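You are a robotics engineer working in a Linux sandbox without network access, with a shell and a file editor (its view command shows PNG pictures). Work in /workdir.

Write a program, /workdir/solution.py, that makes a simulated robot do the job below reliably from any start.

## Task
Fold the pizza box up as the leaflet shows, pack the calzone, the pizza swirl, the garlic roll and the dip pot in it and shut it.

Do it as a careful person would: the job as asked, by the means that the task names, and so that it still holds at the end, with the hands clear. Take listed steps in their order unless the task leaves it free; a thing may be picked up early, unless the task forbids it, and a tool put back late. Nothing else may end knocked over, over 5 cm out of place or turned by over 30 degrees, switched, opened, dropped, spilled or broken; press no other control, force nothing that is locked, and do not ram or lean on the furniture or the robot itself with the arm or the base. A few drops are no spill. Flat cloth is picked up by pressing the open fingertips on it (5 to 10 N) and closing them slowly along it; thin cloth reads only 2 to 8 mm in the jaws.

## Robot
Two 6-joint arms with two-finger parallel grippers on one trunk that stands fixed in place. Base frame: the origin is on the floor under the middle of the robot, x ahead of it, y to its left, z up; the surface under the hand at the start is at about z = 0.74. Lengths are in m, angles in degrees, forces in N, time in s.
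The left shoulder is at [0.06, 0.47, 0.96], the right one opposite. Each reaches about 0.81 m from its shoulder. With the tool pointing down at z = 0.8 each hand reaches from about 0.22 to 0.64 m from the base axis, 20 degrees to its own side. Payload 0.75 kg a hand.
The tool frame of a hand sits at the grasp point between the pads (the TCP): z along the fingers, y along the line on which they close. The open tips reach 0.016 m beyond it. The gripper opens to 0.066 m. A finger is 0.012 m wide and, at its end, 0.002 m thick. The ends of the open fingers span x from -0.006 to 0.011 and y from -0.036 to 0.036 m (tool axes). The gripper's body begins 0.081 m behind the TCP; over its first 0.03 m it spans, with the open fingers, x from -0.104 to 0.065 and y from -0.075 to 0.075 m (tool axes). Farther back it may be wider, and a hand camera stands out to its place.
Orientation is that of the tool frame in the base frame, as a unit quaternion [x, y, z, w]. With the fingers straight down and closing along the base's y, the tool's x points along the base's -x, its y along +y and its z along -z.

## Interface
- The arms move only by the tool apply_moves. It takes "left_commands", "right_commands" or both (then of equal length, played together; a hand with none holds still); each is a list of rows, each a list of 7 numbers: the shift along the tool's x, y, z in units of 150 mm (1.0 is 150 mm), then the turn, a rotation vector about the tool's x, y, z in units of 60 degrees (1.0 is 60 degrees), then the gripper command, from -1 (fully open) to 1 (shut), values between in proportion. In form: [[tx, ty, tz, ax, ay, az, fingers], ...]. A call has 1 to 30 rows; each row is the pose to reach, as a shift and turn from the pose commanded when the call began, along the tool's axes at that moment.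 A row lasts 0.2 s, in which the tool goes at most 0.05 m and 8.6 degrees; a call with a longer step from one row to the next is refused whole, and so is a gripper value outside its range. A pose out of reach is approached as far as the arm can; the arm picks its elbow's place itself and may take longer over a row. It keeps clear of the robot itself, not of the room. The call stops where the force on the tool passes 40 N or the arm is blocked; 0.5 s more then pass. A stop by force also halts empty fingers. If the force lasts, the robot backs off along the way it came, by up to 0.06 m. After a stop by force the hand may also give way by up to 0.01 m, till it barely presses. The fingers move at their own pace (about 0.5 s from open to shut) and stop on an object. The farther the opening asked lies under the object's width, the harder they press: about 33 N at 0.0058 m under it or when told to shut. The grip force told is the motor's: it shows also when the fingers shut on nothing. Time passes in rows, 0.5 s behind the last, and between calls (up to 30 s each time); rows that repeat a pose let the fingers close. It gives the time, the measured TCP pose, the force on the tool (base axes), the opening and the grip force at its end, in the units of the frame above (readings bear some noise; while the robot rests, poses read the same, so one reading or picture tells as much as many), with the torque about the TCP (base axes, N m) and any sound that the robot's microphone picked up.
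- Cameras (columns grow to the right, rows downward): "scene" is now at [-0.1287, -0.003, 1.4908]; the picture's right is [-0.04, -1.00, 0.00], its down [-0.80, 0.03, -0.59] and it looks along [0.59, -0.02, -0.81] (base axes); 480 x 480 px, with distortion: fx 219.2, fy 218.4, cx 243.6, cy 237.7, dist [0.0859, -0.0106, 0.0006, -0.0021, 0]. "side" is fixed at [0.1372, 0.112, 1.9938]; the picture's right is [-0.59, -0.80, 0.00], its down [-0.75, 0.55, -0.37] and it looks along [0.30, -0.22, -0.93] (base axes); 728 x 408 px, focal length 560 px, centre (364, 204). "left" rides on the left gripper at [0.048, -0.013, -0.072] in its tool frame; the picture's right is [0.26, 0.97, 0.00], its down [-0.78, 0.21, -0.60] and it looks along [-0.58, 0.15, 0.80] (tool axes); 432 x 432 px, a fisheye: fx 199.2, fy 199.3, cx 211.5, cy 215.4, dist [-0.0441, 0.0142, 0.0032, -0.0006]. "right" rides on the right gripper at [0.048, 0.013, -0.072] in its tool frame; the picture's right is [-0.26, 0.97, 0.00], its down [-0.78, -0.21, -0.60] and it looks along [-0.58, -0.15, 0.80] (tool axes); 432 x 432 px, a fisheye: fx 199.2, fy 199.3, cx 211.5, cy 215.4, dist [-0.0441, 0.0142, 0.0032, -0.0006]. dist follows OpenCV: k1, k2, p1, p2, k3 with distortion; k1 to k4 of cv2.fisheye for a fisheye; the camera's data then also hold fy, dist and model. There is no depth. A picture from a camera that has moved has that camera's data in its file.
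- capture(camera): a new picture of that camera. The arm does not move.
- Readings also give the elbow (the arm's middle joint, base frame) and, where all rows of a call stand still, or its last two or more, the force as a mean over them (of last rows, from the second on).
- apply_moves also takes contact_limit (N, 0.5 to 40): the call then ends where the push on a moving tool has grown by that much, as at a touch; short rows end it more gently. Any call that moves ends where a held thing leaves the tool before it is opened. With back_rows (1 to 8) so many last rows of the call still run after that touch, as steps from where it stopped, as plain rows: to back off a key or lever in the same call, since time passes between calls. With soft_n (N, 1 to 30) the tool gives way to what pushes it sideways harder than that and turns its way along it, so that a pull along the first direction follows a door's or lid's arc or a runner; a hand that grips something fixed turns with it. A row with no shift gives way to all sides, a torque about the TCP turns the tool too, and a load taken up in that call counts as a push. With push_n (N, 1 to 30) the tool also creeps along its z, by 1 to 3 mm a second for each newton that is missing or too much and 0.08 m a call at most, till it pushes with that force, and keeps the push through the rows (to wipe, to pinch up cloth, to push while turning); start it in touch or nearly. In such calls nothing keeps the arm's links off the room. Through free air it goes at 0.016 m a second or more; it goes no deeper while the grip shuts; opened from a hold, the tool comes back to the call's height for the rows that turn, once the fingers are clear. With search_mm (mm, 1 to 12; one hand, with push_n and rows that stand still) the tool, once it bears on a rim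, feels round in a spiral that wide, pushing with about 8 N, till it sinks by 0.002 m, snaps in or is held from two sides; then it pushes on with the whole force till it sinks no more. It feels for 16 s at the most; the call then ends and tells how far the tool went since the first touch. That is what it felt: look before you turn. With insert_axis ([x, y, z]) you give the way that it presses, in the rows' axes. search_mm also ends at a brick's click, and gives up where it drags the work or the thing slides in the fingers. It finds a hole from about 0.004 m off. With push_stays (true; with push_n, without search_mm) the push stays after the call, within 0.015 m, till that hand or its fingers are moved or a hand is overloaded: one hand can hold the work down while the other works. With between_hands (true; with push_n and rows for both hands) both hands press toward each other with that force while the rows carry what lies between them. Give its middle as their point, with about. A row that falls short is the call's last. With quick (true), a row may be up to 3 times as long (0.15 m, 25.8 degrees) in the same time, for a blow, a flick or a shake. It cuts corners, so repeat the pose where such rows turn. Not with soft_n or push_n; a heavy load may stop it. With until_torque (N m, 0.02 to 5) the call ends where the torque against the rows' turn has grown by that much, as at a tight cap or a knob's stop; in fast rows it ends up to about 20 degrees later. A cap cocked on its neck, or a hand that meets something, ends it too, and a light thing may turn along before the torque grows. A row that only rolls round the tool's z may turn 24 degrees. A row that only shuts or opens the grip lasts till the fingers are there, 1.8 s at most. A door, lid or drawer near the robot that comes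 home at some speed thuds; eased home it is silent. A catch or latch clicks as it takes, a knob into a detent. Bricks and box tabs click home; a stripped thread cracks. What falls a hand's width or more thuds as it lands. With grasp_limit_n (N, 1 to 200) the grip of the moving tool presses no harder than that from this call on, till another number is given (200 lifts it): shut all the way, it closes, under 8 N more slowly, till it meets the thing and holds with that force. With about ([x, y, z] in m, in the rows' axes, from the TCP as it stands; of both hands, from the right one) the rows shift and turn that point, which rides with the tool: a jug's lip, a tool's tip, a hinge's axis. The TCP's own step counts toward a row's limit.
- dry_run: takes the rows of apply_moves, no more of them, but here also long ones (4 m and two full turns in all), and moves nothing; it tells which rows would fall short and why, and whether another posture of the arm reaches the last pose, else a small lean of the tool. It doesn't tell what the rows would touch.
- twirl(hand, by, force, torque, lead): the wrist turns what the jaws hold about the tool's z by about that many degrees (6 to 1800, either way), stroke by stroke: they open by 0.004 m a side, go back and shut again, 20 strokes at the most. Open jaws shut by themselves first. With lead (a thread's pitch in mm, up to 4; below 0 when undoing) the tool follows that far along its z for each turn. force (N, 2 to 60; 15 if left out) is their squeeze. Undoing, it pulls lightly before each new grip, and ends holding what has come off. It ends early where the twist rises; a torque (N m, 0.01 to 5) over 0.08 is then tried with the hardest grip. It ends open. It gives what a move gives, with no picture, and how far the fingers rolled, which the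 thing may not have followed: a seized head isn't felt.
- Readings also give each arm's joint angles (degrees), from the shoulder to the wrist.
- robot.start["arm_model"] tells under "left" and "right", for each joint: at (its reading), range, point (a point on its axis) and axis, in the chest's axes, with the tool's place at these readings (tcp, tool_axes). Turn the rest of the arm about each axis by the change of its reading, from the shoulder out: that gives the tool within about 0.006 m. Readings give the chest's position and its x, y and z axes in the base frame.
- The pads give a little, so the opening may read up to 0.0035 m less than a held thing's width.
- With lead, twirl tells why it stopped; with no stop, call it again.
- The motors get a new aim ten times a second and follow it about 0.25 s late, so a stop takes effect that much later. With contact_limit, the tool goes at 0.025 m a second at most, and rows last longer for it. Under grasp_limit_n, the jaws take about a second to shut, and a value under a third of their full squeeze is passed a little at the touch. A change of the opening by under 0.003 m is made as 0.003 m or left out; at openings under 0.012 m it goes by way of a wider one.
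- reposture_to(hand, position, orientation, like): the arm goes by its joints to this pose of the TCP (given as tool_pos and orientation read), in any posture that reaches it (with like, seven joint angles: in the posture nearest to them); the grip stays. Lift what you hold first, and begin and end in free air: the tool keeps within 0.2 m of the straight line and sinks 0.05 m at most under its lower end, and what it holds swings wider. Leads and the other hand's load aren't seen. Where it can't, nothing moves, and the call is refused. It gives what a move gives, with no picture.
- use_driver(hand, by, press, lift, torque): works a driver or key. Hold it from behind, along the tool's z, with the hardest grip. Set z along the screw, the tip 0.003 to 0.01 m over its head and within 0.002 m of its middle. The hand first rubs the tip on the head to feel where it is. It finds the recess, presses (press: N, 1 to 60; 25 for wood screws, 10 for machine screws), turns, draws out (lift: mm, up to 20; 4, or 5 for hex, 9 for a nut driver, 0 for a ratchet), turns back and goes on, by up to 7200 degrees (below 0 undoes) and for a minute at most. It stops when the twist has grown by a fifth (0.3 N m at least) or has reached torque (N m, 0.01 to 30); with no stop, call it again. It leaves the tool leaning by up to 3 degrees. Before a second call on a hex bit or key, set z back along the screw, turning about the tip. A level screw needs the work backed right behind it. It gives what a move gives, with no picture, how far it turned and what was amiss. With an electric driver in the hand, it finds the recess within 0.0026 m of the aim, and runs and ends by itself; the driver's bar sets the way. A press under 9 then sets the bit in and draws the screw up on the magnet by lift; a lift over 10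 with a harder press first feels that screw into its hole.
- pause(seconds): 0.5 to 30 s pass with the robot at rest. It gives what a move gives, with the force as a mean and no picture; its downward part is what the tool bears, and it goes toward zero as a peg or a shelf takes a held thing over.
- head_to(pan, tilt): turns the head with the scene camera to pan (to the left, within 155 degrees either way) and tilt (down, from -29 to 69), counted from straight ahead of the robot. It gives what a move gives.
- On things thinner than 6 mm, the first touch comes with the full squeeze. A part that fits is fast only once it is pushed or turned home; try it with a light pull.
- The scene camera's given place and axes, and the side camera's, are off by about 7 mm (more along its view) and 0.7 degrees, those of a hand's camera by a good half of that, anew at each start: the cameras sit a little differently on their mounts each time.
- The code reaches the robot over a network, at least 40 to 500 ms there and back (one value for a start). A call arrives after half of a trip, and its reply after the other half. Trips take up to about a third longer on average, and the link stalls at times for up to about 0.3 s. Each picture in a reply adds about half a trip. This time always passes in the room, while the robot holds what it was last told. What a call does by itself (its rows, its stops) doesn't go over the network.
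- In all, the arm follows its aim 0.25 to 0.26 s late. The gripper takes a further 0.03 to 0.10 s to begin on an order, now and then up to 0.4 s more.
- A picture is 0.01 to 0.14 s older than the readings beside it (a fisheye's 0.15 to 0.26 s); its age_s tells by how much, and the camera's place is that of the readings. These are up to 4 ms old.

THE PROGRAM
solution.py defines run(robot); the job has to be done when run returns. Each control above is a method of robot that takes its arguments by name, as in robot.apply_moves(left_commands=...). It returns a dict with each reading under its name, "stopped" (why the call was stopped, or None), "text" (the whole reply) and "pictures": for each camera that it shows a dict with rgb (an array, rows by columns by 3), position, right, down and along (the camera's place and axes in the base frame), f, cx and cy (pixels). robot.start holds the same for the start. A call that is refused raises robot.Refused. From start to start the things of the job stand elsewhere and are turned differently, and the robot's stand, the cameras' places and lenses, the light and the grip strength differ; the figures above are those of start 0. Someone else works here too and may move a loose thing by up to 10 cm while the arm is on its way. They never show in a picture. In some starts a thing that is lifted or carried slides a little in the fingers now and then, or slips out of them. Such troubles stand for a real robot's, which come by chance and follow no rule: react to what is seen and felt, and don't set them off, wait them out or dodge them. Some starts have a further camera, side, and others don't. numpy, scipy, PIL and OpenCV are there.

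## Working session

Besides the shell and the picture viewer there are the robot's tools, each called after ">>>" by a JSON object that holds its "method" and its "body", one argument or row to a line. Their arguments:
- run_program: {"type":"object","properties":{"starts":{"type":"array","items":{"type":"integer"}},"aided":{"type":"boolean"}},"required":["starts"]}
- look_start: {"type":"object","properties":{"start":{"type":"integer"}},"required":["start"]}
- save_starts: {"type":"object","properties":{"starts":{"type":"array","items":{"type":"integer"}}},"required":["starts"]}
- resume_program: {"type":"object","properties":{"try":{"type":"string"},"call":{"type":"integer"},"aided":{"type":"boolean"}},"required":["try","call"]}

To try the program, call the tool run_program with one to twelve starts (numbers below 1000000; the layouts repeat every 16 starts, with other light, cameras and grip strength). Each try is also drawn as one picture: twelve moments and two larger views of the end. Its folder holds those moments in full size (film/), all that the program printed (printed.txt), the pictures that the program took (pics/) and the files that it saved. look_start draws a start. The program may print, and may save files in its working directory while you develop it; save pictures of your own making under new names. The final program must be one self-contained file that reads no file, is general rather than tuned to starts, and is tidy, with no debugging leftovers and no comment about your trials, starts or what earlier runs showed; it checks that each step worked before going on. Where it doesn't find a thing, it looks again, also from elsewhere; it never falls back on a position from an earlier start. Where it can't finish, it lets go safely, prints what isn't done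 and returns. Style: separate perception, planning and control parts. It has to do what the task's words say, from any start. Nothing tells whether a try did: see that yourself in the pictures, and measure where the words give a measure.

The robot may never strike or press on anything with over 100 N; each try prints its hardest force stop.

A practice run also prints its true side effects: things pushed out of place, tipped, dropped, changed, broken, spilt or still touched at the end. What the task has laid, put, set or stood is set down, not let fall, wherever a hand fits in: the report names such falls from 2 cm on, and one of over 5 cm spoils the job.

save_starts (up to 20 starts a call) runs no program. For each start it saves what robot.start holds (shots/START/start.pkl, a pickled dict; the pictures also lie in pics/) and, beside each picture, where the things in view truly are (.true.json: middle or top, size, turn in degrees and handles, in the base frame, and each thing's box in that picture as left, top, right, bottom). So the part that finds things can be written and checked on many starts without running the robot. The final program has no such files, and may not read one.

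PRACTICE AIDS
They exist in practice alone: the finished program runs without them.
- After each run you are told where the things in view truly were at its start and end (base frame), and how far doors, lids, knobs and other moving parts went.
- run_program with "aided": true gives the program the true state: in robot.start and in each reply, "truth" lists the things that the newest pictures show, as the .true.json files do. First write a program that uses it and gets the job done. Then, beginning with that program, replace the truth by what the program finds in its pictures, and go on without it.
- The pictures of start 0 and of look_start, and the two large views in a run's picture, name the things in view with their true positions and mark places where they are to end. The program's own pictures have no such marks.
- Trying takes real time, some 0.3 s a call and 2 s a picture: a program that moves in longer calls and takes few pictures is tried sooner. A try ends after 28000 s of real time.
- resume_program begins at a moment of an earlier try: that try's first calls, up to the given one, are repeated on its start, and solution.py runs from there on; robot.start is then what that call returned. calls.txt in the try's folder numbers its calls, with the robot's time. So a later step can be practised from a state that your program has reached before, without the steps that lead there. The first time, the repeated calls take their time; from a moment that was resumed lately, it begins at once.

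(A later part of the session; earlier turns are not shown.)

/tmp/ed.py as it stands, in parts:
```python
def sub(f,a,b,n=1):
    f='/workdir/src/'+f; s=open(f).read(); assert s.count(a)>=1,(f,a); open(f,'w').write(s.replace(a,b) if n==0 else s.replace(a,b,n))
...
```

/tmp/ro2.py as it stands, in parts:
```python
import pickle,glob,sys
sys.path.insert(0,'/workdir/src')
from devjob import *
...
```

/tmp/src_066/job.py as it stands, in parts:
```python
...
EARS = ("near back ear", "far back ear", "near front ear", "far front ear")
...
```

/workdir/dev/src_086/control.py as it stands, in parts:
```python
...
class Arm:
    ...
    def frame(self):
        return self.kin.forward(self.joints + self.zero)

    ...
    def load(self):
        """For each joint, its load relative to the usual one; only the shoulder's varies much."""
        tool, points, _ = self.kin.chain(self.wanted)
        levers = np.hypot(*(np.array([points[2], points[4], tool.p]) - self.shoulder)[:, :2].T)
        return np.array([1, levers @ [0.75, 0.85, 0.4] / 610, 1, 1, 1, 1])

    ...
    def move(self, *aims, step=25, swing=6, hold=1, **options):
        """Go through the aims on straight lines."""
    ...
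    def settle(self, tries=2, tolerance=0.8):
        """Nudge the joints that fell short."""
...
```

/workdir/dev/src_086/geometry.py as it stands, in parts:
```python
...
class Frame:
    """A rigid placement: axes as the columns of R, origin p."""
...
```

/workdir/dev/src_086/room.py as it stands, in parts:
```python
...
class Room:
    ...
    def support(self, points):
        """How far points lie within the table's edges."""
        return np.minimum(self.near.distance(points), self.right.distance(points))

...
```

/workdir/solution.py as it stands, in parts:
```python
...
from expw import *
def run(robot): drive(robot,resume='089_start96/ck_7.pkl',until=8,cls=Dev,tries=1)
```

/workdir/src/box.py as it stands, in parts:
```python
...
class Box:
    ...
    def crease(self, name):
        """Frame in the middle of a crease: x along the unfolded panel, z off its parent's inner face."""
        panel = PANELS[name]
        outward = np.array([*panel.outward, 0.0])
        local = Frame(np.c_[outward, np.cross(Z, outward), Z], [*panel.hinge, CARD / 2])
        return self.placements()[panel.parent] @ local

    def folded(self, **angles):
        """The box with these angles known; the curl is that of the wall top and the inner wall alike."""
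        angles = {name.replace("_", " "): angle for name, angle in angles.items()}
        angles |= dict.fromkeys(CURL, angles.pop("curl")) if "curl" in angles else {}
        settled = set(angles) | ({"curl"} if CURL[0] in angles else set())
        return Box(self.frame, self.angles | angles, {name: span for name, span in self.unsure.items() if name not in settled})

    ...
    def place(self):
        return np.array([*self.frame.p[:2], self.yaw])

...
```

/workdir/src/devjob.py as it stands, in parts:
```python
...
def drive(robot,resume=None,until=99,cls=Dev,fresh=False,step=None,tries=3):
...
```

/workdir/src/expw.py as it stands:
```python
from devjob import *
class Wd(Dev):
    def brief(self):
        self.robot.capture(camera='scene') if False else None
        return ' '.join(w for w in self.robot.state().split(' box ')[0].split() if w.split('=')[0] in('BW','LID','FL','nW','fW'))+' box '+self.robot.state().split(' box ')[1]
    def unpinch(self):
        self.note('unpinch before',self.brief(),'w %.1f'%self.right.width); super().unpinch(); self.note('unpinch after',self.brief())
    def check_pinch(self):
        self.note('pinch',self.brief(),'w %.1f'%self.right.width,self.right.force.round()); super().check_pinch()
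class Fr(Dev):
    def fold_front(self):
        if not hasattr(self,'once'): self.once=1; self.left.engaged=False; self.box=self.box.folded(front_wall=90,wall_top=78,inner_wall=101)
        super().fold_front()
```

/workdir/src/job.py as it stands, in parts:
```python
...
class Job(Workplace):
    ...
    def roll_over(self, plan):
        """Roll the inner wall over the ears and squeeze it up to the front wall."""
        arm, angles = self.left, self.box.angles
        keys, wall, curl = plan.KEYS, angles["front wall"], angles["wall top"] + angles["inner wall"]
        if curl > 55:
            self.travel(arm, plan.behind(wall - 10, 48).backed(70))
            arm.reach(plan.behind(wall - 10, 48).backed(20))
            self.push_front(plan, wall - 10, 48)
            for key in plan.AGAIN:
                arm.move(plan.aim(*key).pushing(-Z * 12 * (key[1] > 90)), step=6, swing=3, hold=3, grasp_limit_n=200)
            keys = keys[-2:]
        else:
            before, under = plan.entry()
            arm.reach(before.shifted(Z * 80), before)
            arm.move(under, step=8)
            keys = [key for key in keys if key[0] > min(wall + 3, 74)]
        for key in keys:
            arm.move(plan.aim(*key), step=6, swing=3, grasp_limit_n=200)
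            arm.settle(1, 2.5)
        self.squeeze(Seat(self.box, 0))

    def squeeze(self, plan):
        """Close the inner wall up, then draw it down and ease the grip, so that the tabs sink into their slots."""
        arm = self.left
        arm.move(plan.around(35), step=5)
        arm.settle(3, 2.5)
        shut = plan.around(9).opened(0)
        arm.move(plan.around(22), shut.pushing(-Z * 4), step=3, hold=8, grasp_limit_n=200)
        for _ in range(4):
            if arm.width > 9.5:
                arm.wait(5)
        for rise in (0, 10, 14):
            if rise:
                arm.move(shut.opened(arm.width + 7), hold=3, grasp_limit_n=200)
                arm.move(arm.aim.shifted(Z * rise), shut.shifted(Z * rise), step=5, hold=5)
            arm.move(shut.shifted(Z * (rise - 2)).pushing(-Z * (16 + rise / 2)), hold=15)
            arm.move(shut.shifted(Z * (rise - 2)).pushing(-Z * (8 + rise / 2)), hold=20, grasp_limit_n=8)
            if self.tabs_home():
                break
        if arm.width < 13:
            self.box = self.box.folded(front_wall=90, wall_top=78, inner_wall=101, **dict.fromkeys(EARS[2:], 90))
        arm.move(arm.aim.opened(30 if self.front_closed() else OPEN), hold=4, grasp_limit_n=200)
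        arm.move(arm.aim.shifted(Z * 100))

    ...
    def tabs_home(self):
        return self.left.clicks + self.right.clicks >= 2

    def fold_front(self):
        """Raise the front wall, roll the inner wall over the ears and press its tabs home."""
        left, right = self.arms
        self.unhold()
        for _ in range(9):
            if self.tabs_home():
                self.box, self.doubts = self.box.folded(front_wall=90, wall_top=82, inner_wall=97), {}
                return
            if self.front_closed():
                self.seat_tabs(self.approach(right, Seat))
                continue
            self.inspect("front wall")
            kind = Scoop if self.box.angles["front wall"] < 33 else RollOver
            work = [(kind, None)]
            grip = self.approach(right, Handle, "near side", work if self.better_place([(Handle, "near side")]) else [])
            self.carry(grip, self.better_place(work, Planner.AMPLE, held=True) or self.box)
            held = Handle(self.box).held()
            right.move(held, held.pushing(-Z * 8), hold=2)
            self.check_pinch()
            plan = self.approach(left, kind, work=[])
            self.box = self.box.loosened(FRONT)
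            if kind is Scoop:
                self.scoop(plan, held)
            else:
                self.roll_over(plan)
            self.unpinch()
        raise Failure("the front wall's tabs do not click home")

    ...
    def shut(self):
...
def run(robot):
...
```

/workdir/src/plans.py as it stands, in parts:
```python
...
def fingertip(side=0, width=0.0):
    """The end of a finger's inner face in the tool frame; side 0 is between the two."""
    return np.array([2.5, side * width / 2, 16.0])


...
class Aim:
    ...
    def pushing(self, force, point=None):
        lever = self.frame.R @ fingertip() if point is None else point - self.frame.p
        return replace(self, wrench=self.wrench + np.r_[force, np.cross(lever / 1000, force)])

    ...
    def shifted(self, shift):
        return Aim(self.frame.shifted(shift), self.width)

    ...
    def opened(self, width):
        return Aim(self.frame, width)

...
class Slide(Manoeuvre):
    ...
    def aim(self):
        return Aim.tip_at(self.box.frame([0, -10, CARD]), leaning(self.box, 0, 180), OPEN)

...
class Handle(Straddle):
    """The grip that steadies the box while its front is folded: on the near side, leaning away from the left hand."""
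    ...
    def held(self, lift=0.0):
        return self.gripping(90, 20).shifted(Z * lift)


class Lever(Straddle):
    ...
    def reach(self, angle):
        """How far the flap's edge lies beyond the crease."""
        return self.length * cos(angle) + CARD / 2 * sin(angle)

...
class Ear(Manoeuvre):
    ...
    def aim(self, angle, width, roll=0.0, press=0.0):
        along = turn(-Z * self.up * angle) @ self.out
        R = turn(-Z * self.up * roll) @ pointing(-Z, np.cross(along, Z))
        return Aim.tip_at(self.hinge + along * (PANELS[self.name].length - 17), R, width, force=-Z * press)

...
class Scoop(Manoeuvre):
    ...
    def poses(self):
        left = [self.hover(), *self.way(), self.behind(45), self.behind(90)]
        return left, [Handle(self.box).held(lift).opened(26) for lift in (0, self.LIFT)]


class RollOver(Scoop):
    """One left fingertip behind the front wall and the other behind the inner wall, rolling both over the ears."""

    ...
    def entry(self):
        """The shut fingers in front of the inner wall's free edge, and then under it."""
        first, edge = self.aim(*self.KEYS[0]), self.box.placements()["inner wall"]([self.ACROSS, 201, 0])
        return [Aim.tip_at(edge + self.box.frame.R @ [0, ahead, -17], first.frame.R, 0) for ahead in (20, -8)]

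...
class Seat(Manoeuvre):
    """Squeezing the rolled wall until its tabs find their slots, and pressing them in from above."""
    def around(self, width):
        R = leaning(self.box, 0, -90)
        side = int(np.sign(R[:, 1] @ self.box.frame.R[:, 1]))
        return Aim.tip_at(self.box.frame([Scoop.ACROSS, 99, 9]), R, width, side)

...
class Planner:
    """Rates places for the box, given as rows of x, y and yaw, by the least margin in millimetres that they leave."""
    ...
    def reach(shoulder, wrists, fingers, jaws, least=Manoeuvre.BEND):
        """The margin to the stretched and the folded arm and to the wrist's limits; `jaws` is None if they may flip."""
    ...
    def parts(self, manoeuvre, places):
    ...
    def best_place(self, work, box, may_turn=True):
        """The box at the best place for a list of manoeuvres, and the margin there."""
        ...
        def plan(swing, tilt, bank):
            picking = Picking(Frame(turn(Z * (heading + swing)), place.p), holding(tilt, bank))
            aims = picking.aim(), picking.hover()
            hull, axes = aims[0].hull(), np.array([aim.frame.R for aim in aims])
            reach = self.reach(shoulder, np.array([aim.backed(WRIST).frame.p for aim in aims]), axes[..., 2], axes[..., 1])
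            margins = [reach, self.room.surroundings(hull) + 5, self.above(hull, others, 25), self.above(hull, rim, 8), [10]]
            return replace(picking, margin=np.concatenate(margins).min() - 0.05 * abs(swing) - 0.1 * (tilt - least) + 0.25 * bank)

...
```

```bash
cd /workdir; cat src/room.py | sed -n 1,60p; cat > /tmp/sup.py <<'E'
import pickle,glob,sys,re
sys.path.insert(0,'/workdir/src')
from devjob import *
import subprocess
for l in subprocess.run('python /tmp/ro2.py 083 084 085 089',shell=True,capture_output=True,text=True).stdout.splitlines():
    r=l.split()[0].replace('_','_start'); x,y=map(float,re.search(r'box (\S+)',l)[1].split(','))
    try: job=pickle.load(open(f'/workdir/runs/{r}/ck_8.pkl' if r!='089_start96' else f'/workdir/runs/{r}/ck_7.pkl','rb'))
    except Exception as e: print(r,e); continue
    def find(o):
        if hasattr(o,'room'): return o
        if isinstance(o,(tuple,list)):
            for p in o:
                f=find(p)
                if f: return f
    job=find(job)
    b=job.box.at([x,y,job.box.yaw if r!='089_start96' else 9])
    print(r,l.split('|')[0].split('tilt')[1][:10],'support',job.room.support(b.frame(np.array([[-91.5,y,0] for y in(-90,0,58,90)]))).round())
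E
sed -n 1,39p src/harness.py
```

```text
from calib import *

# ---------------------------------------------------------------------------
# Perception: the free part of the table
# ---------------------------------------------------------------------------

BOARD_TOP = 10.0
PLATFORM_EDGE, PLATFORM_TOP = 189.0, 110.0


@dataclass
class Line:
    """A line on the table; distances are positive on the side away from which `outward` points."""

    point: np.ndarray
    outward: np.ndarray

    def distance(self, points):
        return (self.point - points[..., :2]) @ self.outward


@dataclass
class Room:
    """The lines that bound the free part of the table, and the board's middle and long axis."""

    near: Line
    right: Line
    leaflet: Line
    board: Line
    board_frame: Frame

    def support(self, points):
        """How far points lie within the table's edges."""
        return np.minimum(self.near.distance(points), self.right.distance(points))

    def on_board(self, points):
        return (np.abs(self.board_frame.inverse()(points)[..., :2]) < [180, 72]).all(-1)

    def surroundings(self, points):
        """How far points stay from the robot's platform, which overhangs the table, and from what lies behind the board."""
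        height = points[..., 2] - TABLE
        return np.minimum(np.maximum(points[..., 0] - PLATFORM_EDGE + 100 * (height < 15), height - PLATFORM_TOP),
                          np.maximum(self.board.distance(points) + 140, height - 66))

    def clearance(self, points):
        """How far points stay from the surroundings, the leaflet and the board with the food."""
        height = points[..., 2] - TABLE
        return np.minimum.reduce([self.surroundings(points), np.maximum(self.board.distance(points), height - 36),
                                  np.maximum(self.leaflet.distance(points) + 0.28 * height, height - 275)])


class TopView:
    """The table as seen from above, without the blank."""

    STEP = 3.0

    def __init__(self, view, blank):
        self.corner = np.array([150.0, -780.0])
        xs, ys = (start + self.STEP * np.arange(count) for start, count in zip(self.corner, (260, 420)))
        self.rgb, usable = view.from_above(xs, ys)
import pickle, time, os, sys
from geometry import *
np.set_printoptions(precision=1,suppress=True,linewidth=200)
CAL={9:dict(right=([-0.54,-0.44,0.73,1.77,-0.61,-4.25],[-8.59,-4.99,6.49,-0.28,-0.01,-0.03]),left=([-0.53,-0.06,0.13,0.78,0.65,1.22],[5.79,0.39,-4.85,-0.53,-0.04,-0.1])),
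     3:dict(right=([0.63,0.14,0.25,-1.82,-0.63,4.88],[4.2,0.44,-6.61,0.12,-0.7,0.15]),left=([1.49,0.87,-0.95,-3.57,-0.87,-0.87],[3.47,1.76,-4.98,-0.38,0.15,0.3]))}
SHORT={'right side':'nS','left side':'fS','right front ear':'nFE','left front ear':'fFE','right back ear':'nBE','left back ear':'fBE','front wall':'FW','wall top':'WT','inner wall':'IW','back wall':'BW','lid':'LID','right lid wing':'nW','left lid wing':'fW','lid flap':'FL'}
class Spy:
    def __init__(s,robot,calls=0):
        s.r=robot; s.start=robot.start; s.Refused=robot.Refused; s.calls=calls; s.truth={}; s.log=[]; s.t0=time.time(); s.clock=0; s.note('start',{},robot.start)
    def note(s,name,kw,r):
        for t in r.get('truth') or []: s.truth[t['name'].replace('pizza box ','')]=t
        s.clock=r.get('clock',s.clock); s.log.append((s.calls,name,kw,r))
        L=['STOP '+r['stopped'][:110]] if r.get('stopped') else []
        L+=['TEXT '+l[:110] for l in r.get('text','').split('\n') if any(k in l for k in('sound','heard','short','clear of'))]
        for l in L: print(s.calls,l,file=open('detail.txt','a'))
    def __getattr__(s,name):
        if name.startswith('_'): raise AttributeError(name)
        def f(**kw):
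            r=getattr(s.r,name)(**kw); s.calls+=1; s.note(name,kw,r); return r
        return f
    def state(s):
        t=s.truth.get('pizza box')
        if not t: return ''
        return ' '.join('%s=%.0f'%(SHORT.get(n,n),t['now']) for n,t in s.truth.items() if 'now' in t and abs(t['now'])>0.9)+' box %d %d %d yaw %d tilt %d'%(*[round(1000*v) for v in t['centre']],(t['yaw']+360)%360-180,t['tilt'])
    def show(s,tag,a=None):
        x=''
        if a: f=a.frame; x='%s e%s r%s F%s w%.1f/%.0f'%(a.name[0],f.p-a.aim.frame.p,turn_vector(f.R@a.aim.frame.R.T),np.round(a.force).astype(int),a.width,a.sensed('finger_force'))
        st=s.state(); w=st.split(' box ')[0].split(); new=[k for k in w if k not in getattr(s,'_w',[])]; s._w=w
        print('%d t%.0f %s'%(s.calls,s.clock,tag),x,'|',' '.join(new),'box',st.split(' box ')[-1])
    def save(s):
        pickle.dump(s.log,open('log.pkl','wb')); print('wall',round(time.time()-s.t0))
class P(pickle.Pickler):
    def persistent_id(s,o): return 'robot' if isinstance(o,Spy) else None
class U(pickle.Unpickler):
    def persistent_load(s,i): return s.spy
def checkpoint(spy,job,name):
    P(open(f'ck_{name}.pkl','wb')).dump((spy.calls,spy.truth,job))
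def restore(spy,path):
    u=U(open(path,'rb')); u.spy=spy; spy.calls,truth,job=u.load(); spy.truth={**truth,**spy.truth}; return job
```

```bash
cd /workdir; cat > /tmp/sup.py <<'E'
import pickle,glob,sys,re
sys.path.insert(0,'/workdir/src')
from devjob import *
import subprocess
for l in subprocess.run('python /tmp/ro2.py 084 085 089',shell=True,capture_output=True,text=True).stdout.splitlines():
    r=l.split()[0].replace('_','_start'); x,y=map(float,re.search(r'box (\S+)',l)[1].split(','))
    u=U(open(f'/workdir/runs/{r}/ck_8.pkl' if r!='089_start96' else f'/workdir/runs/{r}/ck_7.pkl','rb')); u.spy=None
    try: job=u.load()[2][0]
    except Exception as e: print(r,e); continue
    b=job.box.at([x,y,job.box.yaw if r!='089_start96' else 9])
    print(r,l.split('|')[0].split('tilt')[1][:10],'yaw %.0f'%b.yaw,'support',job.room.support(b.frame(np.array([[-91.5,y,0] for y in(-90,0,58,90)]))).round(),job.room.near.point.round())
E
python /tmp/sup.py; sed -n 60,114p src/room.py
```

```text
084_start64  1 nS 90.3 yaw 7 support [-10. -20. -27. -31.] [ 278. -205.]
084_start66  0 nS 90.0 yaw 8 support [70. 56. 48. 43.] [ 216. -220.]
084_start67  0 nS 89.2 yaw 3 support [52. 48. 46. 44.] [ 219. -167.]
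084_start69  0 nS 89.8 yaw 4 support [34. 30. 28. 26.] [ 227. -157.]
084_start72  0 nS 89.9 yaw 6 support [38. 27. 21. 17.] [ 219. -230.]
084_start76  2 nS 91.9 yaw -2 support [-4. -1.  1.  2.] [ 225. -257.]
084_start77  0 nS 89.5 yaw -4 support [71. 77. 80. 82.] [ 217. -174.]
084_start78  0 nS 90.0 yaw 6 support [30. 20. 14. 10.] [ 278. -110.]
085_start74  0 nS 89.8 yaw 2 support [18. 13.  9.  7.] [ 220. -262.]
085_start79  0 nS 89.5 yaw 2 support [17. 15. 13. 12.] [ 217. -241.]
085_start81  0 nS 90.1 yaw 8 support [61. 49. 41. 37.] [ 217. -195.]
085_start83  0 nS 89.2 yaw 2 support [51. 48. 46. 45.] [ 220. -167.]
085_start84  0 nS 89.6 yaw 4 support [53. 47. 43. 41.] [ 225. -151.]
085_start86  0 nS 89.5 yaw 3 support [18. 16. 14. 14.] [ 278. -164.]
085_start87  0 nS 89.3 yaw -2 support [21. 24. 27. 28.] [ 228. -205.]
085_start89  0 nS 89.9 yaw 6 support [57. 47. 41. 37.] [ 218. -209.]
085_start91  0 nS 89.5 yaw 4 support [28. 22. 18. 16.] [ 223. -193.]
089_start131  0 nS 89.3 yaw 4 support [56. 50. 47. 45.] [ 219. -166.]
089_start134  0 nS 89.8 yaw 4 support [21. 16. 13. 12.] [ 277. -163.]
089_start136  0 nS 89.7 yaw 5 support [37. 30. 25. 23.] [ 218. -230.]
089_start138  0 nS 89.5 yaw 3 support [20. 15. 12. 11.] [ 221. -262.]
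089_start141  0 nS 89.4 yaw -4 support [68. 74. 78. 81.] [ 218. -174.]
089_start142  0 nS 89.6 yaw 2 support [19. 15. 13. 11.] [ 279. -111.]
089_start143  0 nS 89.5 yaw 2 support [23. 19. 17. 15.] [ 217. -242.]
089_start96  3 nS 92.0 yaw 9 support [ -9. -23. -32. -37.] [ 278. -206.]
        self.rgb, usable = view.from_above(xs, ys)
        flat = blank.frame.inverse()(np.stack(np.meshgrid(xs, ys, [TABLE], indexing="ij"), -1)[:, :, 0])
        covered = np.any([inside(panel.outline, flat) for panel in PANELS.values()], 0)
        self.white = np.median(self.rgb[covered & usable], 0)
        hidden = ~usable & (xs[:, None] > blank.frame.p[0]) & (ys > -480)
        self.free = 1.0 - cv2.dilate(np.uint8(covered | hidden), np.ones((5, 5)))
        self.blank = 1.0 * cv2.erode(np.uint8(covered), np.ones((3, 3)))
        self.slopes = np.gradient(cv2.GaussianBlur(np.log(self.rgb + 10), (0, 0), 1.0), axis=(0, 1))

    def first_line(self, start, heading, length, slides, spins, standing=False):
        """The first straight edge of this length that is met from a point outward.

        The foot of a standing card brightens outward and does not cross the blank.
        """
        signs = (1,) if standing else (1, -1)
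        steps, along = np.arange(40, 480, self.STEP), np.linspace(-length / 2, length / 2, 70)
        fits = []
        for spin in spins:
            outward, sideways = turn(Z * (heading + spin))[:2, :2].T
            across = np.max([np.tensordot(sign * outward, self.slopes, 1) for sign in signs], (0, 3))
            strength = np.maximum(across - np.abs(np.tensordot(sideways, self.slopes, 1)).mean(-1), 0) ** 2
            for slide in slides:
                middles = start + np.outer(steps, turn(Z * heading)[:2, 0]) + slide * turn(Z * heading)[:2, 1]
                pixels = ((middles[:, None] + np.outer(along, sideways) - self.corner) / self.STEP)[..., ::-1]
                weight = View.at(self.free, pixels)
                score = (View.at(strength / (strength + 0.012 ** 2), pixels) * weight).sum(1) / np.maximum(weight.sum(1), 25)
                score *= View.at(self.blank, pixels).max(1) * standing < 0.5
                fits += [(step, value, Line(middle, outward)) for step, value, middle in zip(steps, score, middles) if value > 0.55]
        if not fits:
            return Line(start + steps[-1] * turn(Z * heading)[:2, 0], turn(Z * heading)[:2, 0])
        nearest = min(line.distance(start) for _, _, line in fits)
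        return max((fit for fit in fits if fit[2].distance(start) < nearest + 18), key=lambda fit: fit[1])[2]

    def board(self, within):
        """The frame of the wooden board: x along it, away from the robot."""
        tint = np.log((self.rgb + 10) / (self.white + 10))
        wood = cv2.morphologyEx(np.uint8(tint[..., 0] - tint[..., 2] > 0.42), cv2.MORPH_OPEN, np.ones((3, 3)))
        count, labels = cv2.connectedComponents(wood)
        patches = [self.corner + self.STEP * np.argwhere(labels == label) for label in range(1, count)]
        patches = [patch[within(patch) > 0] for patch in patches]
        patch = max(patches, key=len, default=[])
        if len(patch) < 1200:
            raise Failure("the board with the food is not in sight")
        middle, size, angle = cv2.minAreaRect(np.float32(patch))
        yaw = (angle + 90 * (size[1] > size[0]) + 90) % 180 - 90
        return Frame(turn(Z * yaw), [*middle, TABLE + BOARD_TOP])


def survey(view, blank):
    top, middle = TopView(view, blank), blank.frame.p[:2]
    near = top.first_line(middle, 180, 800, [0], [-1.5, 0, 1.5])
    leaflet = top.first_line(middle, 0, 380, np.arange(-240, 241, 30), np.arange(-20, 21, 2), standing=True)
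    right = top.first_line(near.point + [160, 0], -90, 280, [0], [-1.5, 0, 1.5])
    frame = top.board(lambda points: np.minimum(near.distance(points), right.distance(points)))
    return Room(near, right, leaflet, Line(frame([0, -57.5, 0])[:2], frame.R[:2, 1]), frame)
```

```bash
cd /workdir; sed -n 1,80p dev/mock.py
```

```text
import sys,pickle,os; sys.path.insert(0,'/workdir/src')
from devjob import *
os.chdir('/tmp')
class Fake:
    class Refused(Exception): pass
    def __init__(s,st):
        s.start=st; s.state={k:v for k,v in st.items() if k not in('pictures','truth')}; s.t=0; s.calls=0; s.clock=0; s.held={'left':None,'right':None}
        chest=Frame(p=1000*np.array(st['chest position'])); s.kin={h:Kinematics(st['arm_model'][h],chest) for h in('left','right')}
    def apply_moves(s,**kw):
        s.calls+=1
        for h in('left','right'):
            rows=kw.get(h+'_commands')
            if not rows: continue
            assert len(rows)<=30
            f=Frame(Rotation.from_quat(s.state[h+'_orientation']).as_matrix(),1000*np.array(s.state[h+'_tool_pos'])); J=np.array(s.state[h+'_joint angles']); q=J[Kinematics.JOINTS]
            for r in rows:
                g=f@Frame(turn(60*np.array(r[3:6])),150*np.array(r[:3])); q,ok=s.kin[h].inverse(g,q)
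                if not ok: print('  mock: row out of reach',h,g.p.round())
            s.clock+=0.2*len(rows)+0.7
            J[Kinematics.JOINTS]=q; w=(1-r[6])*33
            s.state={**s.state,h+'_orientation':Rotation.from_matrix(g.R).as_quat(),h+'_tool_pos':g.p/1000,h+'_joint angles':J,h+'_grip_width':max(w,3 if h=='right' else 45*getattr(s,'full',0))/1000,h+'_finger_force':30,h+'_ft_force':[0,0,22],h+'_torque':[0,0,0]}
        return {**s.state,'stopped':None,'text':''}
    def pause(s,seconds): s.clock+=seconds; return {**s.state,'stopped':None,'text':''}
Arm.view=lambda s: None
class Mock(Job):
    def prepare(s):
        s.room,s.box=s.given; s.planner=Planner(s.room,[a.shoulder for a in s.arms])
        for a in s.arms: a.fly(s.parking(a))
        for a in s.arms:
            for aim in calibration_poses(a,s.box,s.room): s.travel(a,aim)
            s.park(a)
    def look(s,views): s.robot.clock+=1; s.looks+=len(views); s.box=replace(s.box,unsure={})
    def lever(s,plan):
        Arm.contact_force=lambda a:np.array([0,0,26.])+plan.crease.R[:,0]*5; super().lever(plan); s.box=s.box.folded(**{plan.name:s.box.angles[plan.name]+21}).loosened({plan.name:(0,1)})
        if plan.name.endswith('side'): s.box=s.box.folded(**{plan.name.replace('side',e):-30 for e in('front ear','back ear')})
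    def scene(s): return None
    def lies_ready(s,f,p): return True
    def seat_tabs(s,a): super().seat_tabs(a); s.left.clicks+=2
    def scoop(s,p,h): super().scoop(p,h); s.box=s.box.folded(front_wall=46).loosened(FRONT)
    def see_food(s,view,middle,reach):
        P={f:(Packing(s.box,0).slot(f) if f in s.done else s.room.board_frame@Frame(turn(Z*(-84)),[-120+80*k,0,0])) for k,f in enumerate(FOODS)}
        seen={f:p for f,p in P.items() if norm((p.p-middle)[:2])<reach}; s.food|=seen; return seen
    def carry_food(s,plan,goal):
        s.robot.full=True; r=super().carry_food(plan,goal); s.robot.full=False; s.done.add(list(FOODS)[len(s.done)]); return r
    def approach(s,arm,kind,name=None,*a,**k):
        plan=super().approach(arm,kind,name,*a,**k)
        if not(kind in(Straddle,Handle,Slide)):
            hull=np.array([x.hull() for l in plan.poses() for x in l]); m=s.planner.rate([(kind,name)],s.box,s.box.place[None])[0]
            corners=np.vstack([frame(np.c_[PANELS[n].outline,np.zeros(len(PANELS[n].outline))]) for b in plan.states() for n,frame in b.placements().items()])
            if m<8: s.low[kind.__name__[:5]+' '+(name or'')]='%.0f(p%.0f h%.0f b%.0f)'%(m,s.room.surroundings(hull).min(),s.room.clearance(hull).min(),s.room.clearance(corners).min())
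        return plan
    def station(s,work):
        if s.better_place(work) is not None: s.moves+=work[0][0].__name__[:2]+' '
        super().station(work)
R=pickle.load(open('/tmp/rooms.pkl','rb'))
R={n:(R[n][0],Box(R[n][1].frame,R[n][1].angles)) for n in range(16)}
for n in (list(map(int,sys.argv[1:])) or range(16)):
    st=pickle.load(open(f'/workdir/shots/{n}/start.pkl','rb')); f=Fake(st); j=Mock(f); j.given=R[n]; j.looks=0; j.done=set(); j.moves=''; j.low={}; t0=time.time()
    for label,step in j.steps():
        try: step()
        except Failure as e: print(n,'FAIL',label,e,j.box.place.round(),[x.name+':%d'%x.lineno for x in traceback.extract_tb(e.__traceback__)][1:4]); break
    print(n,'calls',f.calls,'sim %.0f'%f.clock,'looks',j.looks,'moves',j.moves,'cpu %.0f'%(time.time()-t0),'\n    ',*['%s %s;'%x for x in j.low.items()])
```

```bash
cd /workdir; cat > /tmp/pl.py <<'E'
import sys,pickle; sys.path.insert(0,'/workdir/src')
from devjob import *
R=pickle.load(open('/tmp/rooms.pkl','rb'))
sh=[np.array([60,470,960.]),np.array([60,-470,960.])]
class RO2(RollOver):
    def footing(s): return [s.box.frame([-91.5-4,58,0])]
for n in range(16):
    room,b=R[n][0],Box(R[n][1].frame,R[n][1].angles)
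    b=b.folded(**{k:88 for k in SIDES+EARS}); P=Planner(room,sh); out=[]
    for kind,bb in((Scoop,b),(RollOver,b.folded(front_wall=45)),(RO2,b.folded(front_wall=45))):
        g,m=P.best_place([(kind,None)],bb)
        out.append('%s %s m%.0f s%.0f'%(kind.__name__,g.place.round(),m,room.support(g.frame([-91.5,58,0]))))
    print(n,*out,P.parts(kind(replace(bb,frame=Frame(p=Z*TABLE)),0),g.place[None]).ravel().round())
E
python /tmp/pl.py
```

```text
0 Scoop [ 407. -240.   10.] m18 s29 RollOver [ 346. -140.    6.] m2 s-29 RO2 [ 374. -133.   10.] m-5 s-4 [18.  2. -5. -5. 37. 65.]
1 Scoop [ 386. -247.    8.] m22 s70 RollOver [ 354. -133.   -8.] m7 s54 RO2 [ 354. -133.   -8.] m7 s54 [38. 58.  7.  9.  7. 29.]
2 Scoop [ 387. -240.    8.] m26 s72 RollOver [ 367. -113.    8.] m17 s52 RO2 [ 367. -113.    8.] m17 s52 [34. 58. 19. 17. 27. 59.]
3 Scoop [ 380. -193.   -8.] m13 s77 RollOver [ 360. -120.    4.] m15 s44 RO2 [ 360. -120.    4.] m15 s44 [16. 50. 19. 15. 18. 50.]
4 Scoop [ 380. -220.    2.] m31 s62 RollOver [ 380. -100.   -2.] m25 s66 RO2 [ 380. -100.   -2.] m25 s66 [42. 72. 25. 26. 26. 48.]
5 Scoop [ 394. -240.    6.] m22 s69 RollOver [ 360. -120.   10.] m12 s35 RO2 [ 360. -120.   10.] m12 s35 [38. 41. 12. 13. 26. 61.]
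6 Scoop [ 386. -227.    4.] m37 s18 RollOver [380. -93.   4.] m30 s12 RO2 [386. -94.  -2.] m26 s24 [46. 30. 26. 28. 32. 50.]
7 Scoop [ 387. -247.    4.] m20 s64 RollOver [ 360. -120.  -30.] m7 s82 RO2 [ 360. -120.  -30.] m7 s82 [12. 11.  9. 10.  7. 20.]
8 Scoop [ 380. -233.   -6.] m13 s76 RollOver [ 326. -147.    2.] m5 s14 RO2 [ 326. -147.    2.] m5 s14 [37. 20. 10.  5.  7. 32.]
9 Scoop [ 380. -247.    6.] m24 s65 RollOver [ 360. -120.    4.] m15 s47 RO2 [ 360. -120.    4.] m15 s47 [42. 53. 17. 15. 18. 50.]
10 Scoop [ 373. -260.    4.] m13 s56 RollOver [ 326. -167.    0.] m-14 s10 RO2 [ 326. -167.    0.] m-14 s10 [ 24.  16. -14. -13.   6.  16.]
11 Scoop [ 373. -254.    8.] m21 s52 RollOver [ 333. -140.    4.] m7 s15 RO2 [ 333. -140.    4.] m7 s15 [21. 21. 10.  8.  7. 42.]
12 Scoop [ 400. -247.    4.] m14 s79 RollOver [ 346. -140.    8.] m1 s22 RO2 [ 346. -140.    8.] m1 s22 [24. 28.  1.  1. 13. 53.]
13 Scoop [ 380. -214.   -2.] m22 s73 RollOver [ 380. -100.   -4.] m22 s76 RO2 [ 380. -100.   -4.] m22 s76 [25. 82. 25. 26. 22. 45.]
14 Scoop [ 414. -193.   -2.] m46 s47 RollOver [400. -80.  -8.] m31 s40 RO2 [400. -80.  -8.] m31 s40 [74. 43. 31. 33. 35. 48.]
15 Scoop [ 374. -247.   -6.] m4 s72 RollOver [ 326. -160.    0.] m-6 s18 RO2 [ 326. -160.    0.] m-6 s18 [30. 24. -5. -6.  6. 21.]
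```

```bash
cd /workdir; cat > /tmp/e1.py <<'E'
exec(open('/tmp/ed.py').read())
sub('plans.py','''        return left, [Handle(self.box).held(lift).opened(26) for lift in (0, self.LIFT)]
''','''        return left, [Handle(self.box).held(lift).opened(26) for lift in (0, self.LIFT)]

    def footing(self):
        return [Handle(self.box).crease([4, 0, 0])]
''')
sub('job.py','''            held = Handle(self.box).held()
            right.move(held, held.pushing(-Z * 8), hold=2)
''','''            held = Handle(self.box).held()
            overhangs = self.room.support(held.frame(fingertip())) < 8
            right.move(held, held.shifted(-Z * 3) if overhangs else held.pushing(-Z * 8), hold=2)
''')
sub('job.py','''            keys = keys[-2:]
        else:
            before, under = plan.entry()
            arm.reach(before.shifted(Z * 80), before)
            arm.move(under, step=8)
            keys = [key for key in keys if key[0] > min(wall + 3, 74)]
        for key in keys:
            arm.move(plan.aim(*key), step=6, swing=3, grasp_limit_n=200)
            arm.settle(1, 2.5)
        self.squeeze(Seat(self.box, 0))
''','''            return self.squeeze(Seat(self.box, 0), 17)
        before, under = plan.entry()
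        arm.reach(before.shifted(Z * 80), before)
        arm.move(under, step=8)
        for key in plan.KEYS:
            if key[0] > min(wall + 3, 74):
                arm.move(plan.aim(*key), step=6, swing=3, grasp_limit_n=200)
                arm.settle(1, 2.5)
        self.squeeze(Seat(self.box, 0), 35)
''')
sub('job.py','''keys, wall, curl = plan.KEYS, angles''','''wall, curl = angles''')
sub('job.py','''    def squeeze(self, plan):''','''    def squeeze(self, plan, width):''')
sub('job.py','''        arm.move(plan.around(35), step=5)
''','''        arm.move(plan.around(width), step=5)
''')
sub('job.py','''arm.move(plan.around(22), shut.pushing''','''arm.move(plan.around((width + 9) / 2), shut.pushing''')
E
python /tmp/e1.py; cat > solution.py <<'E'
import sys; sys.path.insert(0,'/workdir/src')
from expw import *
def run(robot): drive(robot,resume='089_start96/ck_7.pkl',until=8,cls=Dev,tries=1)
E
grep -n "def roll_over" -A22 src/job.py
```

```text
426:    def roll_over(self, plan):
427-        """Roll the inner wall over the ears and squeeze it up to the front wall."""
428-        arm, angles = self.left, self.box.angles
429-        wall, curl = angles["front wall"], angles["wall top"] + angles["inner wall"]
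430-        if curl > 55:
431-            self.travel(arm, plan.behind(wall - 10, 48).backed(70))
432-            arm.reach(plan.behind(wall - 10, 48).backed(20))
433-            self.push_front(plan, wall - 10, 48)
434-            for key in plan.AGAIN:
435-                arm.move(plan.aim(*key).pushing(-Z * 12 * (key[1] > 90)), step=6, swing=3, hold=3, grasp_limit_n=200)
436-            return self.squeeze(Seat(self.box, 0), 17)
437-        before, under = plan.entry()
438-        arm.reach(before.shifted(Z * 80), before)
439-        arm.move(under, step=8)
440-        for key in plan.KEYS:
441-            if key[0] > min(wall + 3, 74):
442-                arm.move(plan.aim(*key), step=6, swing=3, grasp_limit_n=200)
443-                arm.settle(1, 2.5)
444-        self.squeeze(Seat(self.box, 0), 35)
445-
446-    def squeeze(self, plan, width):
447-        """Close the inner wall up, then draw it down and ease the grip, so that the tabs sink into their slots."""
448-        arm = self.left
```

>>> {"method": "resume_program", "body": {
  "try": "089_start96",
  "call": 481,
  "aided": true
}}

```text
start 96: the program ran to its end; ended at 1059 s after 108 calls; force stops 0; side effects: none; picture: runs/094_start96/film.png
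truly, at the start (base frame, m): pizza box middle [0.423, -0.202, 0.741], turned -170.0 degrees; calzone middle [0.406, 0.088, 0.762], turned -84.0 degrees; pizza box inside top [0.424, -0.204, 0.743], turned -170.0 degrees; pizza swirl middle [0.486, 0.088, 0.76], turned -50.0 degrees; garlic roll middle [0.566, 0.088, 0.762], turned -90.0 degrees; dip pot middle [0.644, 0.089, 0.762], turned -80.0 degrees; folded class t-shirt middle [0.526, 0.273, 0.791], turned -90.0 degrees; folded class t-shirt middle [0.528, 0.28, 0.771], turned -89.0 degrees; cooling board middle [0.526, 0.088, 0.745], turned -90.0 degrees; folded class t-shirt middle [0.516, 0.274, 0.75], turned -91.0 degrees; pizza box inner wall middle [0.394, -0.03, 0.741], turned to 0.0 degrees (shut 90.0, open 0.0); pizza box wall top middle [0.399, -0.056, 0.741], turned to -0.0 degrees (shut 90.0, open 0.0); pizza box right front ear middle [0.289, -0.101, 0.741], turned to -0.0 degrees (shut 90.0, open 0.0); pizza box right side middle [0.309, -0.221, 0.741], turned to 0.0 degrees (shut 90.0, open 0.0); pizza box front wall middle [0.403, -0.083, 0.741], turned to -0.0 degrees (shut 90.0, open 0.0); pizza box left front ear middle [0.517, -0.062, 0.741], turned to -0.0 degrees (shut 90.0, open 0.0)
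truly, at the end (base frame, m): pizza box middle [0.357, -0.139, 0.741], turned -172.0 degrees; calzone middle [0.406, 0.088, 0.762], turned -84.0 degrees; pizza box inside top [0.357, -0.141, 0.743], turned -172.0 degrees; pizza swirl middle [0.486, 0.088, 0.76], turned -50.0 degrees; garlic roll middle [0.566, 0.088, 0.762], turned -90.0 degrees; dip pot middle [0.644, 0.089, 0.762], turned -80.0 degrees; pizza box right back ear middle [0.306, -0.242, 0.766], turned to 86.4 degrees (shut 90.0, open 0.0); pizza box wall top middle [0.344, -0.046, 0.79], turned to 80.4 degrees (shut 90.0, open 0.0); pizza box right front ear middle [0.282, -0.055, 0.766], turned to 89.6 degrees (shut 90.0, open 0.0); pizza box right side middle [0.266, -0.152, 0.766], turned to 89.6 degrees (shut 90.0, open 0.0); pizza box inner wall middle [0.344, -0.05, 0.767], turned to 98.7 degrees (shut 90.0, open 0.0); pizza box front wall middle [0.343, -0.043, 0.766], turned to 89.5 degrees (shut 90.0, open 0.0); pizza box back wall middle [0.374, -0.259, 0.742], turned to 0.1 degrees (shut 90.0, open 0.0); pizza box left front ear middle [0.405, -0.038, 0.766], turned to 89.6 degrees (shut 90.0, open 0.0); pizza box left back ear middle [0.435, -0.225, 0.766], turned to 83.7 degrees (shut 90.0, open 0.0); pizza box right lid wing middle [0.286, -0.391, 0.742], turned to 0.1 degrees (shut 90.0, open 0.0)
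truly, parts that move: pizza box inner wall turns from 90 (shut) to 0 (open) degrees: 0 at the start, 0 to 109.4 on the way, 98.7 at the end; pizza box wall top turns from 90 (shut) to 0 (open) degrees: -0 at the start, -0.1 to 98.2 on the way, 80.4 at the end; pizza box right front ear turns from 90 (shut) to 0 (open) degrees: -0 at the start, -0 to 93.4 on the way, 89.6 at the end; pizza box right side turns from 90 (shut) to 0 (open) degrees: 0 at the start, 0 to 91.3 on the way, 89.6 at the end; pizza box front wall turns from 90 (shut) to 0 (open) degrees: -0 at the start, -0 to 90.7 on the way, 89.5 at the end; pizza box left front ear turns from 90 (shut) to 0 (open) degrees: -0 at the start, -0 to 93.2 on the way, 89.6 at the end; pizza box left side turns from 90 (shut) to 0 (open) degrees: 89.1 at the start, 87.7 to 90.4 on the way, 89.6 at the end; pizza box left back ear turns from 90 (shut) to 0 (open) degrees: 83.7 at the start, 83.7 to 83.7 on the way, 83.7 at the end
589 t1059 END raise the lid  | IW=99 WT=80 nFE=90 nS=90 FW=90 fFE=90 nBE=86 fS=90 fBE=84 box 357 -139 741 yaw 8 tilt 0
wall 84
```

```bash
cd /workdir; python /tmp/ro2.py 094; cat runs/094_start96/detail.txt | cut -c1-170; cat > solution.py <<'E'
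import sys; sys.path.insert(0,'/workdir/src')
from expw import *
class_=None
def run(robot): drive(robot,resume='089_start96/ck_7.pkl',until=8,cls=Fr,tries=1,fresh=634)
E
cat >> src/expw.py <<'E'
    def roll_over(self,plan):
        super().roll_over(plan)
        if not self.tabs_home() and self.box.unsure: raise ValueError('experiment over')
E
```

```text
094_96 WT 98 tilt 0 nS 89.7 fS 87.9 zn 26 zf 26 box 355,-137 | h50 zn29.0 a88.9 F4,6,-5 > h46 zn26.0 a89.6 F0,-2,12
482 t878 station Scoop [ 387.  -297.2   -0.9] -> [ 386. -247.    8.]
486 t887 look 1 at [ 387.  -294.    -0.9] moved [-0.   3.2 -0. ] err [-1.2 -4.6 -0.2] 
500 t906 look 1 at [ 389.  -243.     8.8] moved [3.  4.  0.8] err [-2.4 -3.1 -0.3] 
513 t924 look 1 at [ 389. -245.    9.] moved [2.4 1.1 0.5] err [-1.8 -2.5 -0.3] 
539 t976 look 2 at [ 387.  -246.     8.8] moved [-0.2  1.5  0.1] err [-3.5 -3.   0.2] FW 48(-5) WT 1(+5) IW 1(+5) 
542 t983 look 1 at [ 387.  -246.     8.8] moved [ 3.5  3.  -0.2] err [-2.1 -3.2 -0.4] 
556 t1003 look 1 at [ 355. -137.    9.] moved [2. 3. 1.] err [-0.5 -4.6 -0.6] 
585 TEXT heard: click, click
589 t1059 IW=99 WT=80 nFE=90 nS=90 FW=90 fFE=90 nBE=86 fS=90 fBE=84 box 357 -139 741 yaw 8 tilt 0
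589 t1059 done lock the front wall
```

>>> {"method": "resume_program", "body": {
  "try": "089_start96",
  "call": 634,
  "aided": true
}}

```text
start 96: the program ran to its end; ended at 1789 s after 376 calls; force stops 0; side effects: none; picture: runs/095_start96/film.png
truly, at the start (base frame, m): pizza box middle [0.423, -0.202, 0.741], turned -170.0 degrees; calzone middle [0.406, 0.088, 0.762], turned -84.0 degrees; pizza box inside top [0.424, -0.204, 0.743], turned -170.0 degrees; pizza swirl middle [0.486, 0.088, 0.76], turned -50.0 degrees; garlic roll middle [0.566, 0.088, 0.762], turned -90.0 degrees; dip pot middle [0.644, 0.089, 0.762], turned -80.0 degrees; folded class t-shirt middle [0.526, 0.273, 0.791], turned -90.0 degrees; folded class t-shirt middle [0.528, 0.28, 0.771], turned -89.0 degrees; cooling board middle [0.526, 0.088, 0.745], turned -90.0 degrees; folded class t-shirt middle [0.516, 0.274, 0.75], turned -91.0 degrees; pizza box inner wall middle [0.394, -0.03, 0.741], turned to 0.0 degrees (shut 90.0, open 0.0); pizza box wall top middle [0.399, -0.056, 0.741], turned to -0.0 degrees (shut 90.0, open 0.0); pizza box right front ear middle [0.289, -0.101, 0.741], turned to -0.0 degrees (shut 90.0, open 0.0); pizza box right side middle [0.309, -0.221, 0.741], turned to 0.0 degrees (shut 90.0, open 0.0); pizza box front wall middle [0.403, -0.083, 0.741], turned to -0.0 degrees (shut 90.0, open 0.0); pizza box left front ear middle [0.517, -0.062, 0.741], turned to -0.0 degrees (shut 90.0, open 0.0)
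truly, at the end (base frame, m): pizza box middle [0.396, -0.141, 0.741], turned -172.0 degrees; calzone middle [0.406, 0.088, 0.762], turned -84.0 degrees; pizza box inside top [0.397, -0.143, 0.743], turned -172.0 degrees; pizza swirl middle [0.486, 0.088, 0.76], turned -50.0 degrees; garlic roll middle [0.566, 0.088, 0.762], turned -90.0 degrees; dip pot middle [0.644, 0.089, 0.762], turned -80.0 degrees; pizza box right lid wing middle [0.326, -0.394, 0.742], turned to 0.2 degrees (shut 90.0, open 0.0); pizza box lid flap middle [0.446, -0.485, 0.742], turned to 0.1 degrees (shut 90.0, open 0.0); pizza box lid middle [0.43, -0.375, 0.741], turned to 0.0 degrees (shut 90.0, open 0.0); pizza box right back ear middle [0.345, -0.245, 0.766], turned to 86.4 degrees (shut 90.0, open 0.0); pizza box back wall middle [0.414, -0.261, 0.741], turned to -0.0 degrees (shut 90.0, open 0.0); pizza box left lid wing middle [0.535, -0.363, 0.742], turned to 0.1 degrees (shut 90.0, open 0.0); folded class t-shirt middle [0.526, 0.273, 0.791], turned -90.0 degrees; pizza box left back ear middle [0.474, -0.227, 0.766], turned to 83.7 degrees (shut 90.0, open 0.0); folded class t-shirt middle [0.528, 0.28, 0.771], turned -89.0 degrees; folded class t-shirt middle [0.516, 0.274, 0.75], turned -91.0 degrees
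truly, parts that move: pizza box inner wall turns from 90 (shut) to 0 (open) degrees: 0 at the start, 0 to 119 on the way, 70.3 at the end; pizza box wall top turns from 90 (shut) to 0 (open) degrees: -0 at the start, -0 to 68.2 on the way, 40.1 at the end; pizza box right front ear turns from 90 (shut) to 0 (open) degrees: -0 at the start, -0 to 94.4 on the way, 88.8 at the end; pizza box right side turns from 90 (shut) to 0 (open) degrees: 0 at the start, 0 to 91.6 on the way, 88.6 at the end; pizza box front wall turns from 90 (shut) to 0 (open) degrees: -0 at the start, -0 to 90.5 on the way, 45.2 at the end; pizza box left front ear turns from 90 (shut) to 0 (open) degrees: -0 at the start, -0 to 89.4 on the way, 89.2 at the end; pizza box right back ear turns from 90 (shut) to 0 (open) degrees: 86.4 at the start, 86.4 to 86.4 on the way, 86.4 at the end; pizza box back wall turns from 90 (shut) to 0 (open) degrees: 0.1 at the start, -1 to 1.9 on the way, -0 at the end
FAIL lock the front wall 1007 the front wall's tabs do not click home fold_front
1010 t1789 END lock the front wall  | IW=70 WT=40 nFE=89 nS=89 FW=45 fFE=89 nBE=86 fS=89 fBE=84 box 396 -141 741 yaw 8 tilt 0
wall 301
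```

```bash
cd /workdir; head -14 runs/095_start96/detail.txt | cut -c1-170; python dev/log.py 095_start96 690 726 FW,WT,IW,nFE,fFE,nS | sed 's/ c[-0-9,]* / /'
```

```text
634 t1139 station Seat [ 346. -126.   10.] -> [ 393. -133.    8.]
638 t1147 look 1 at [ 346.  -126.    10.1] moved [0.  0.  0.1] err [ 0.1 -1.4 -0.5] 
654 t1167 look 1 at [ 394.  -132.     8.5] moved [1.  1.  0.5] err [  0.7 -12.6  -0.4] 
669 t1192 look 2 at [ 386.  -130.    10.1] moved [-8.7 14.6  2. ] err [-0.6 -2.3 -0. ] FW 47(-2) WT 40(+12) IW 65(-14) 
672 t1199 look 1 at [ 386.  -130.    10.1] moved [0.6 2.3 0. ] err [-1.1 -2.3 -0.1] 
686 t1219 look 1 at [ 355.  -136.     8.5] moved [2.  4.  0.5] err [-0.6 -3.  -0.7] 
703 STOP stopped in row 3 (left hand): the held thing left the tool; the commanded pose is now the measured one
704 STOP stopped in row 4 (left hand): the held thing left the tool; the commanded pose is now the measured one
723 t1293 station Seat [ 354.4 -139.     7.8] -> [ 393. -140.    8.]
727 t1301 look 1 at [ 356.  -133.     8.8] moved [1.6 6.  1. ] err [-0.2 -0.7 -0.4] 
743 t1321 look 1 at [ 394.  -139.     8.5] moved [1.  1.  0.5] err [  0.9 -14.1  -0. ] BAD
756 t1344 look 2 at [ 391.  -138.     9.2] moved [-3.9 15.1  0.7] err [-2.5 -3.1  0.2] FW 51(+0) WT 40(+9) IW 69(-20) BAD
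759 t1351 look 1 at [ 391.  -138.     9.2] moved [ 2.5  3.1 -0.2] err [-1.3 -2.7 -0.2] 
773 t1370 look 1 at [ 355.  -137.     8.8] moved [2.  3.  0.8] err [ 0.2 -3.9 -0.2] 
690 l2 280,-16,69 F-1,-1,2 w66/0 IW=65 nFE=90 WT=40 nS=90 FW=47 fFE=89 box=355,-136,742,y8,t0 
691 l5 284,-32,61 F-4,8,4 w66/0 
692 l2 283,-32,57 F1,-2,3 w66/0 
693 l3 284,-36,67 F0,2,-7 w66/0 FW=55 
694 l2 285,-39,70 F-4,8,5 w66/0 FW=62 
695 l3 287,-46,72 F-4,10,4 w66/0 FW=72 box=356,-137,742,y8,t0 
696 l2 286,-47,72 F-4,7,5 w66/0 FW=73 box=356,-136,742,y8,t0 
697 l3 289,-56,73 F-5,11,4 w66/0 FW=86 box=357,-137,742,y8,t0 
698 l2 289,-58,73 F-4,12,5 w66/0 FW=90 
699 l6 286,-47,58 F-4,9,4 w35/1 nFE=94 FW=82 box=359,-139,741,y8,t0 
700 l6 285,-44,49 F-2,6,14 w27/4 IW=82 nFE=92 WT=46 nS=92 FW=79 box=359,-139,743,y8,t1 
701 l5 286,-46,49 F-1,3,13 w23/6 IW=97 nFE=89 WT=36 nS=91 FW=82 
702 l5 286,-48,48 F-1,5,9 w19/10 IW=114 nFE=90 WT=29 FW=86 
703 l7 287,-51,36 F4,-7,2 w17/3 IW=105 WT=58 nS=90 FW=89 box=358,-138,743,y8,t1 STOP
704 l5 290,-53,21 F2,-7,1 w17/0 IW=107 WT=63 box=358,-138,742,y8,t0 STOP
705 l2 289,-51,23 F-7,13,4 w17/1 IW=110 FW=90 box=357,-137,742,y8,t0 
706 l2 289,-52,23 F-8,16,2 w17/1 IW=108 
707 l2 288,-52,22 F4,-11,-5 w17/1 FW=89 
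708 l2 288,-52,22 F6,-15,-4 w17/1 
709 l10 287,-49,22 F8,-20,0 w8/33 IW=116 WT=64 FW=90 box=356,-136,742,y8,t0 
710 l16 287,-49,22 F-1,0,18 w8/33 IW=115 
711 l21 287,-49,18 F1,-4,9 w9/5 IW=114 WT=66 
712 l4 286,-46,17 F2,-7,-6 w16/1 IW=115 WT=64 box=355,-135,742,y9,t0 
713 l8 286,-47,28 F1,-3,-1 w8/33 IW=116 WT=63 box=355,-133,743,y9,t1 
714 l17 287,-48,25 F1,-5,18 w8/33 WT=64 box=355,-134,742,y9,t0 
715 l21 287,-47,24 F1,-5,10 w9/9 IW=115 WT=65 
716 l4 287,-48,19 F1,-5,3 w16/1 IW=110 box=356,-134,742,y9,t0 
717 l9 287,-47,32 F2,-6,-2 w8/33 IW=117 WT=63 box=356,-133,743,y9,t1 
718 l17 288,-47,29 F1,-4,17 w8/33 IW=116 WT=64 box=356,-134,742,y9,t0 
719 l21 287,-47,28 F-1,-0,10 w9/8 IW=115 
720 l5 286,-45,22 F2,-7,-2 w30/1 IW=108 WT=62 FW=89 
721 l5 288,-46,131 F-2,2,-6 w30/0 IW=69 nFE=89 WT=40 nS=89 FW=53 box=356,-133,745,y9,t2 
722 r5 275,-210,46 F1,1,-0 w24/0 FW=52 box=356,-133,742,y9,t0 
723 r4 278,-232,104 F4,4,-6 w24/0 
724 l17 328,494,294 F6,0,2 w66/0 
725 r11 460,-123,129 F-8,-9,1 w66/0 
726 pause0.5 
```

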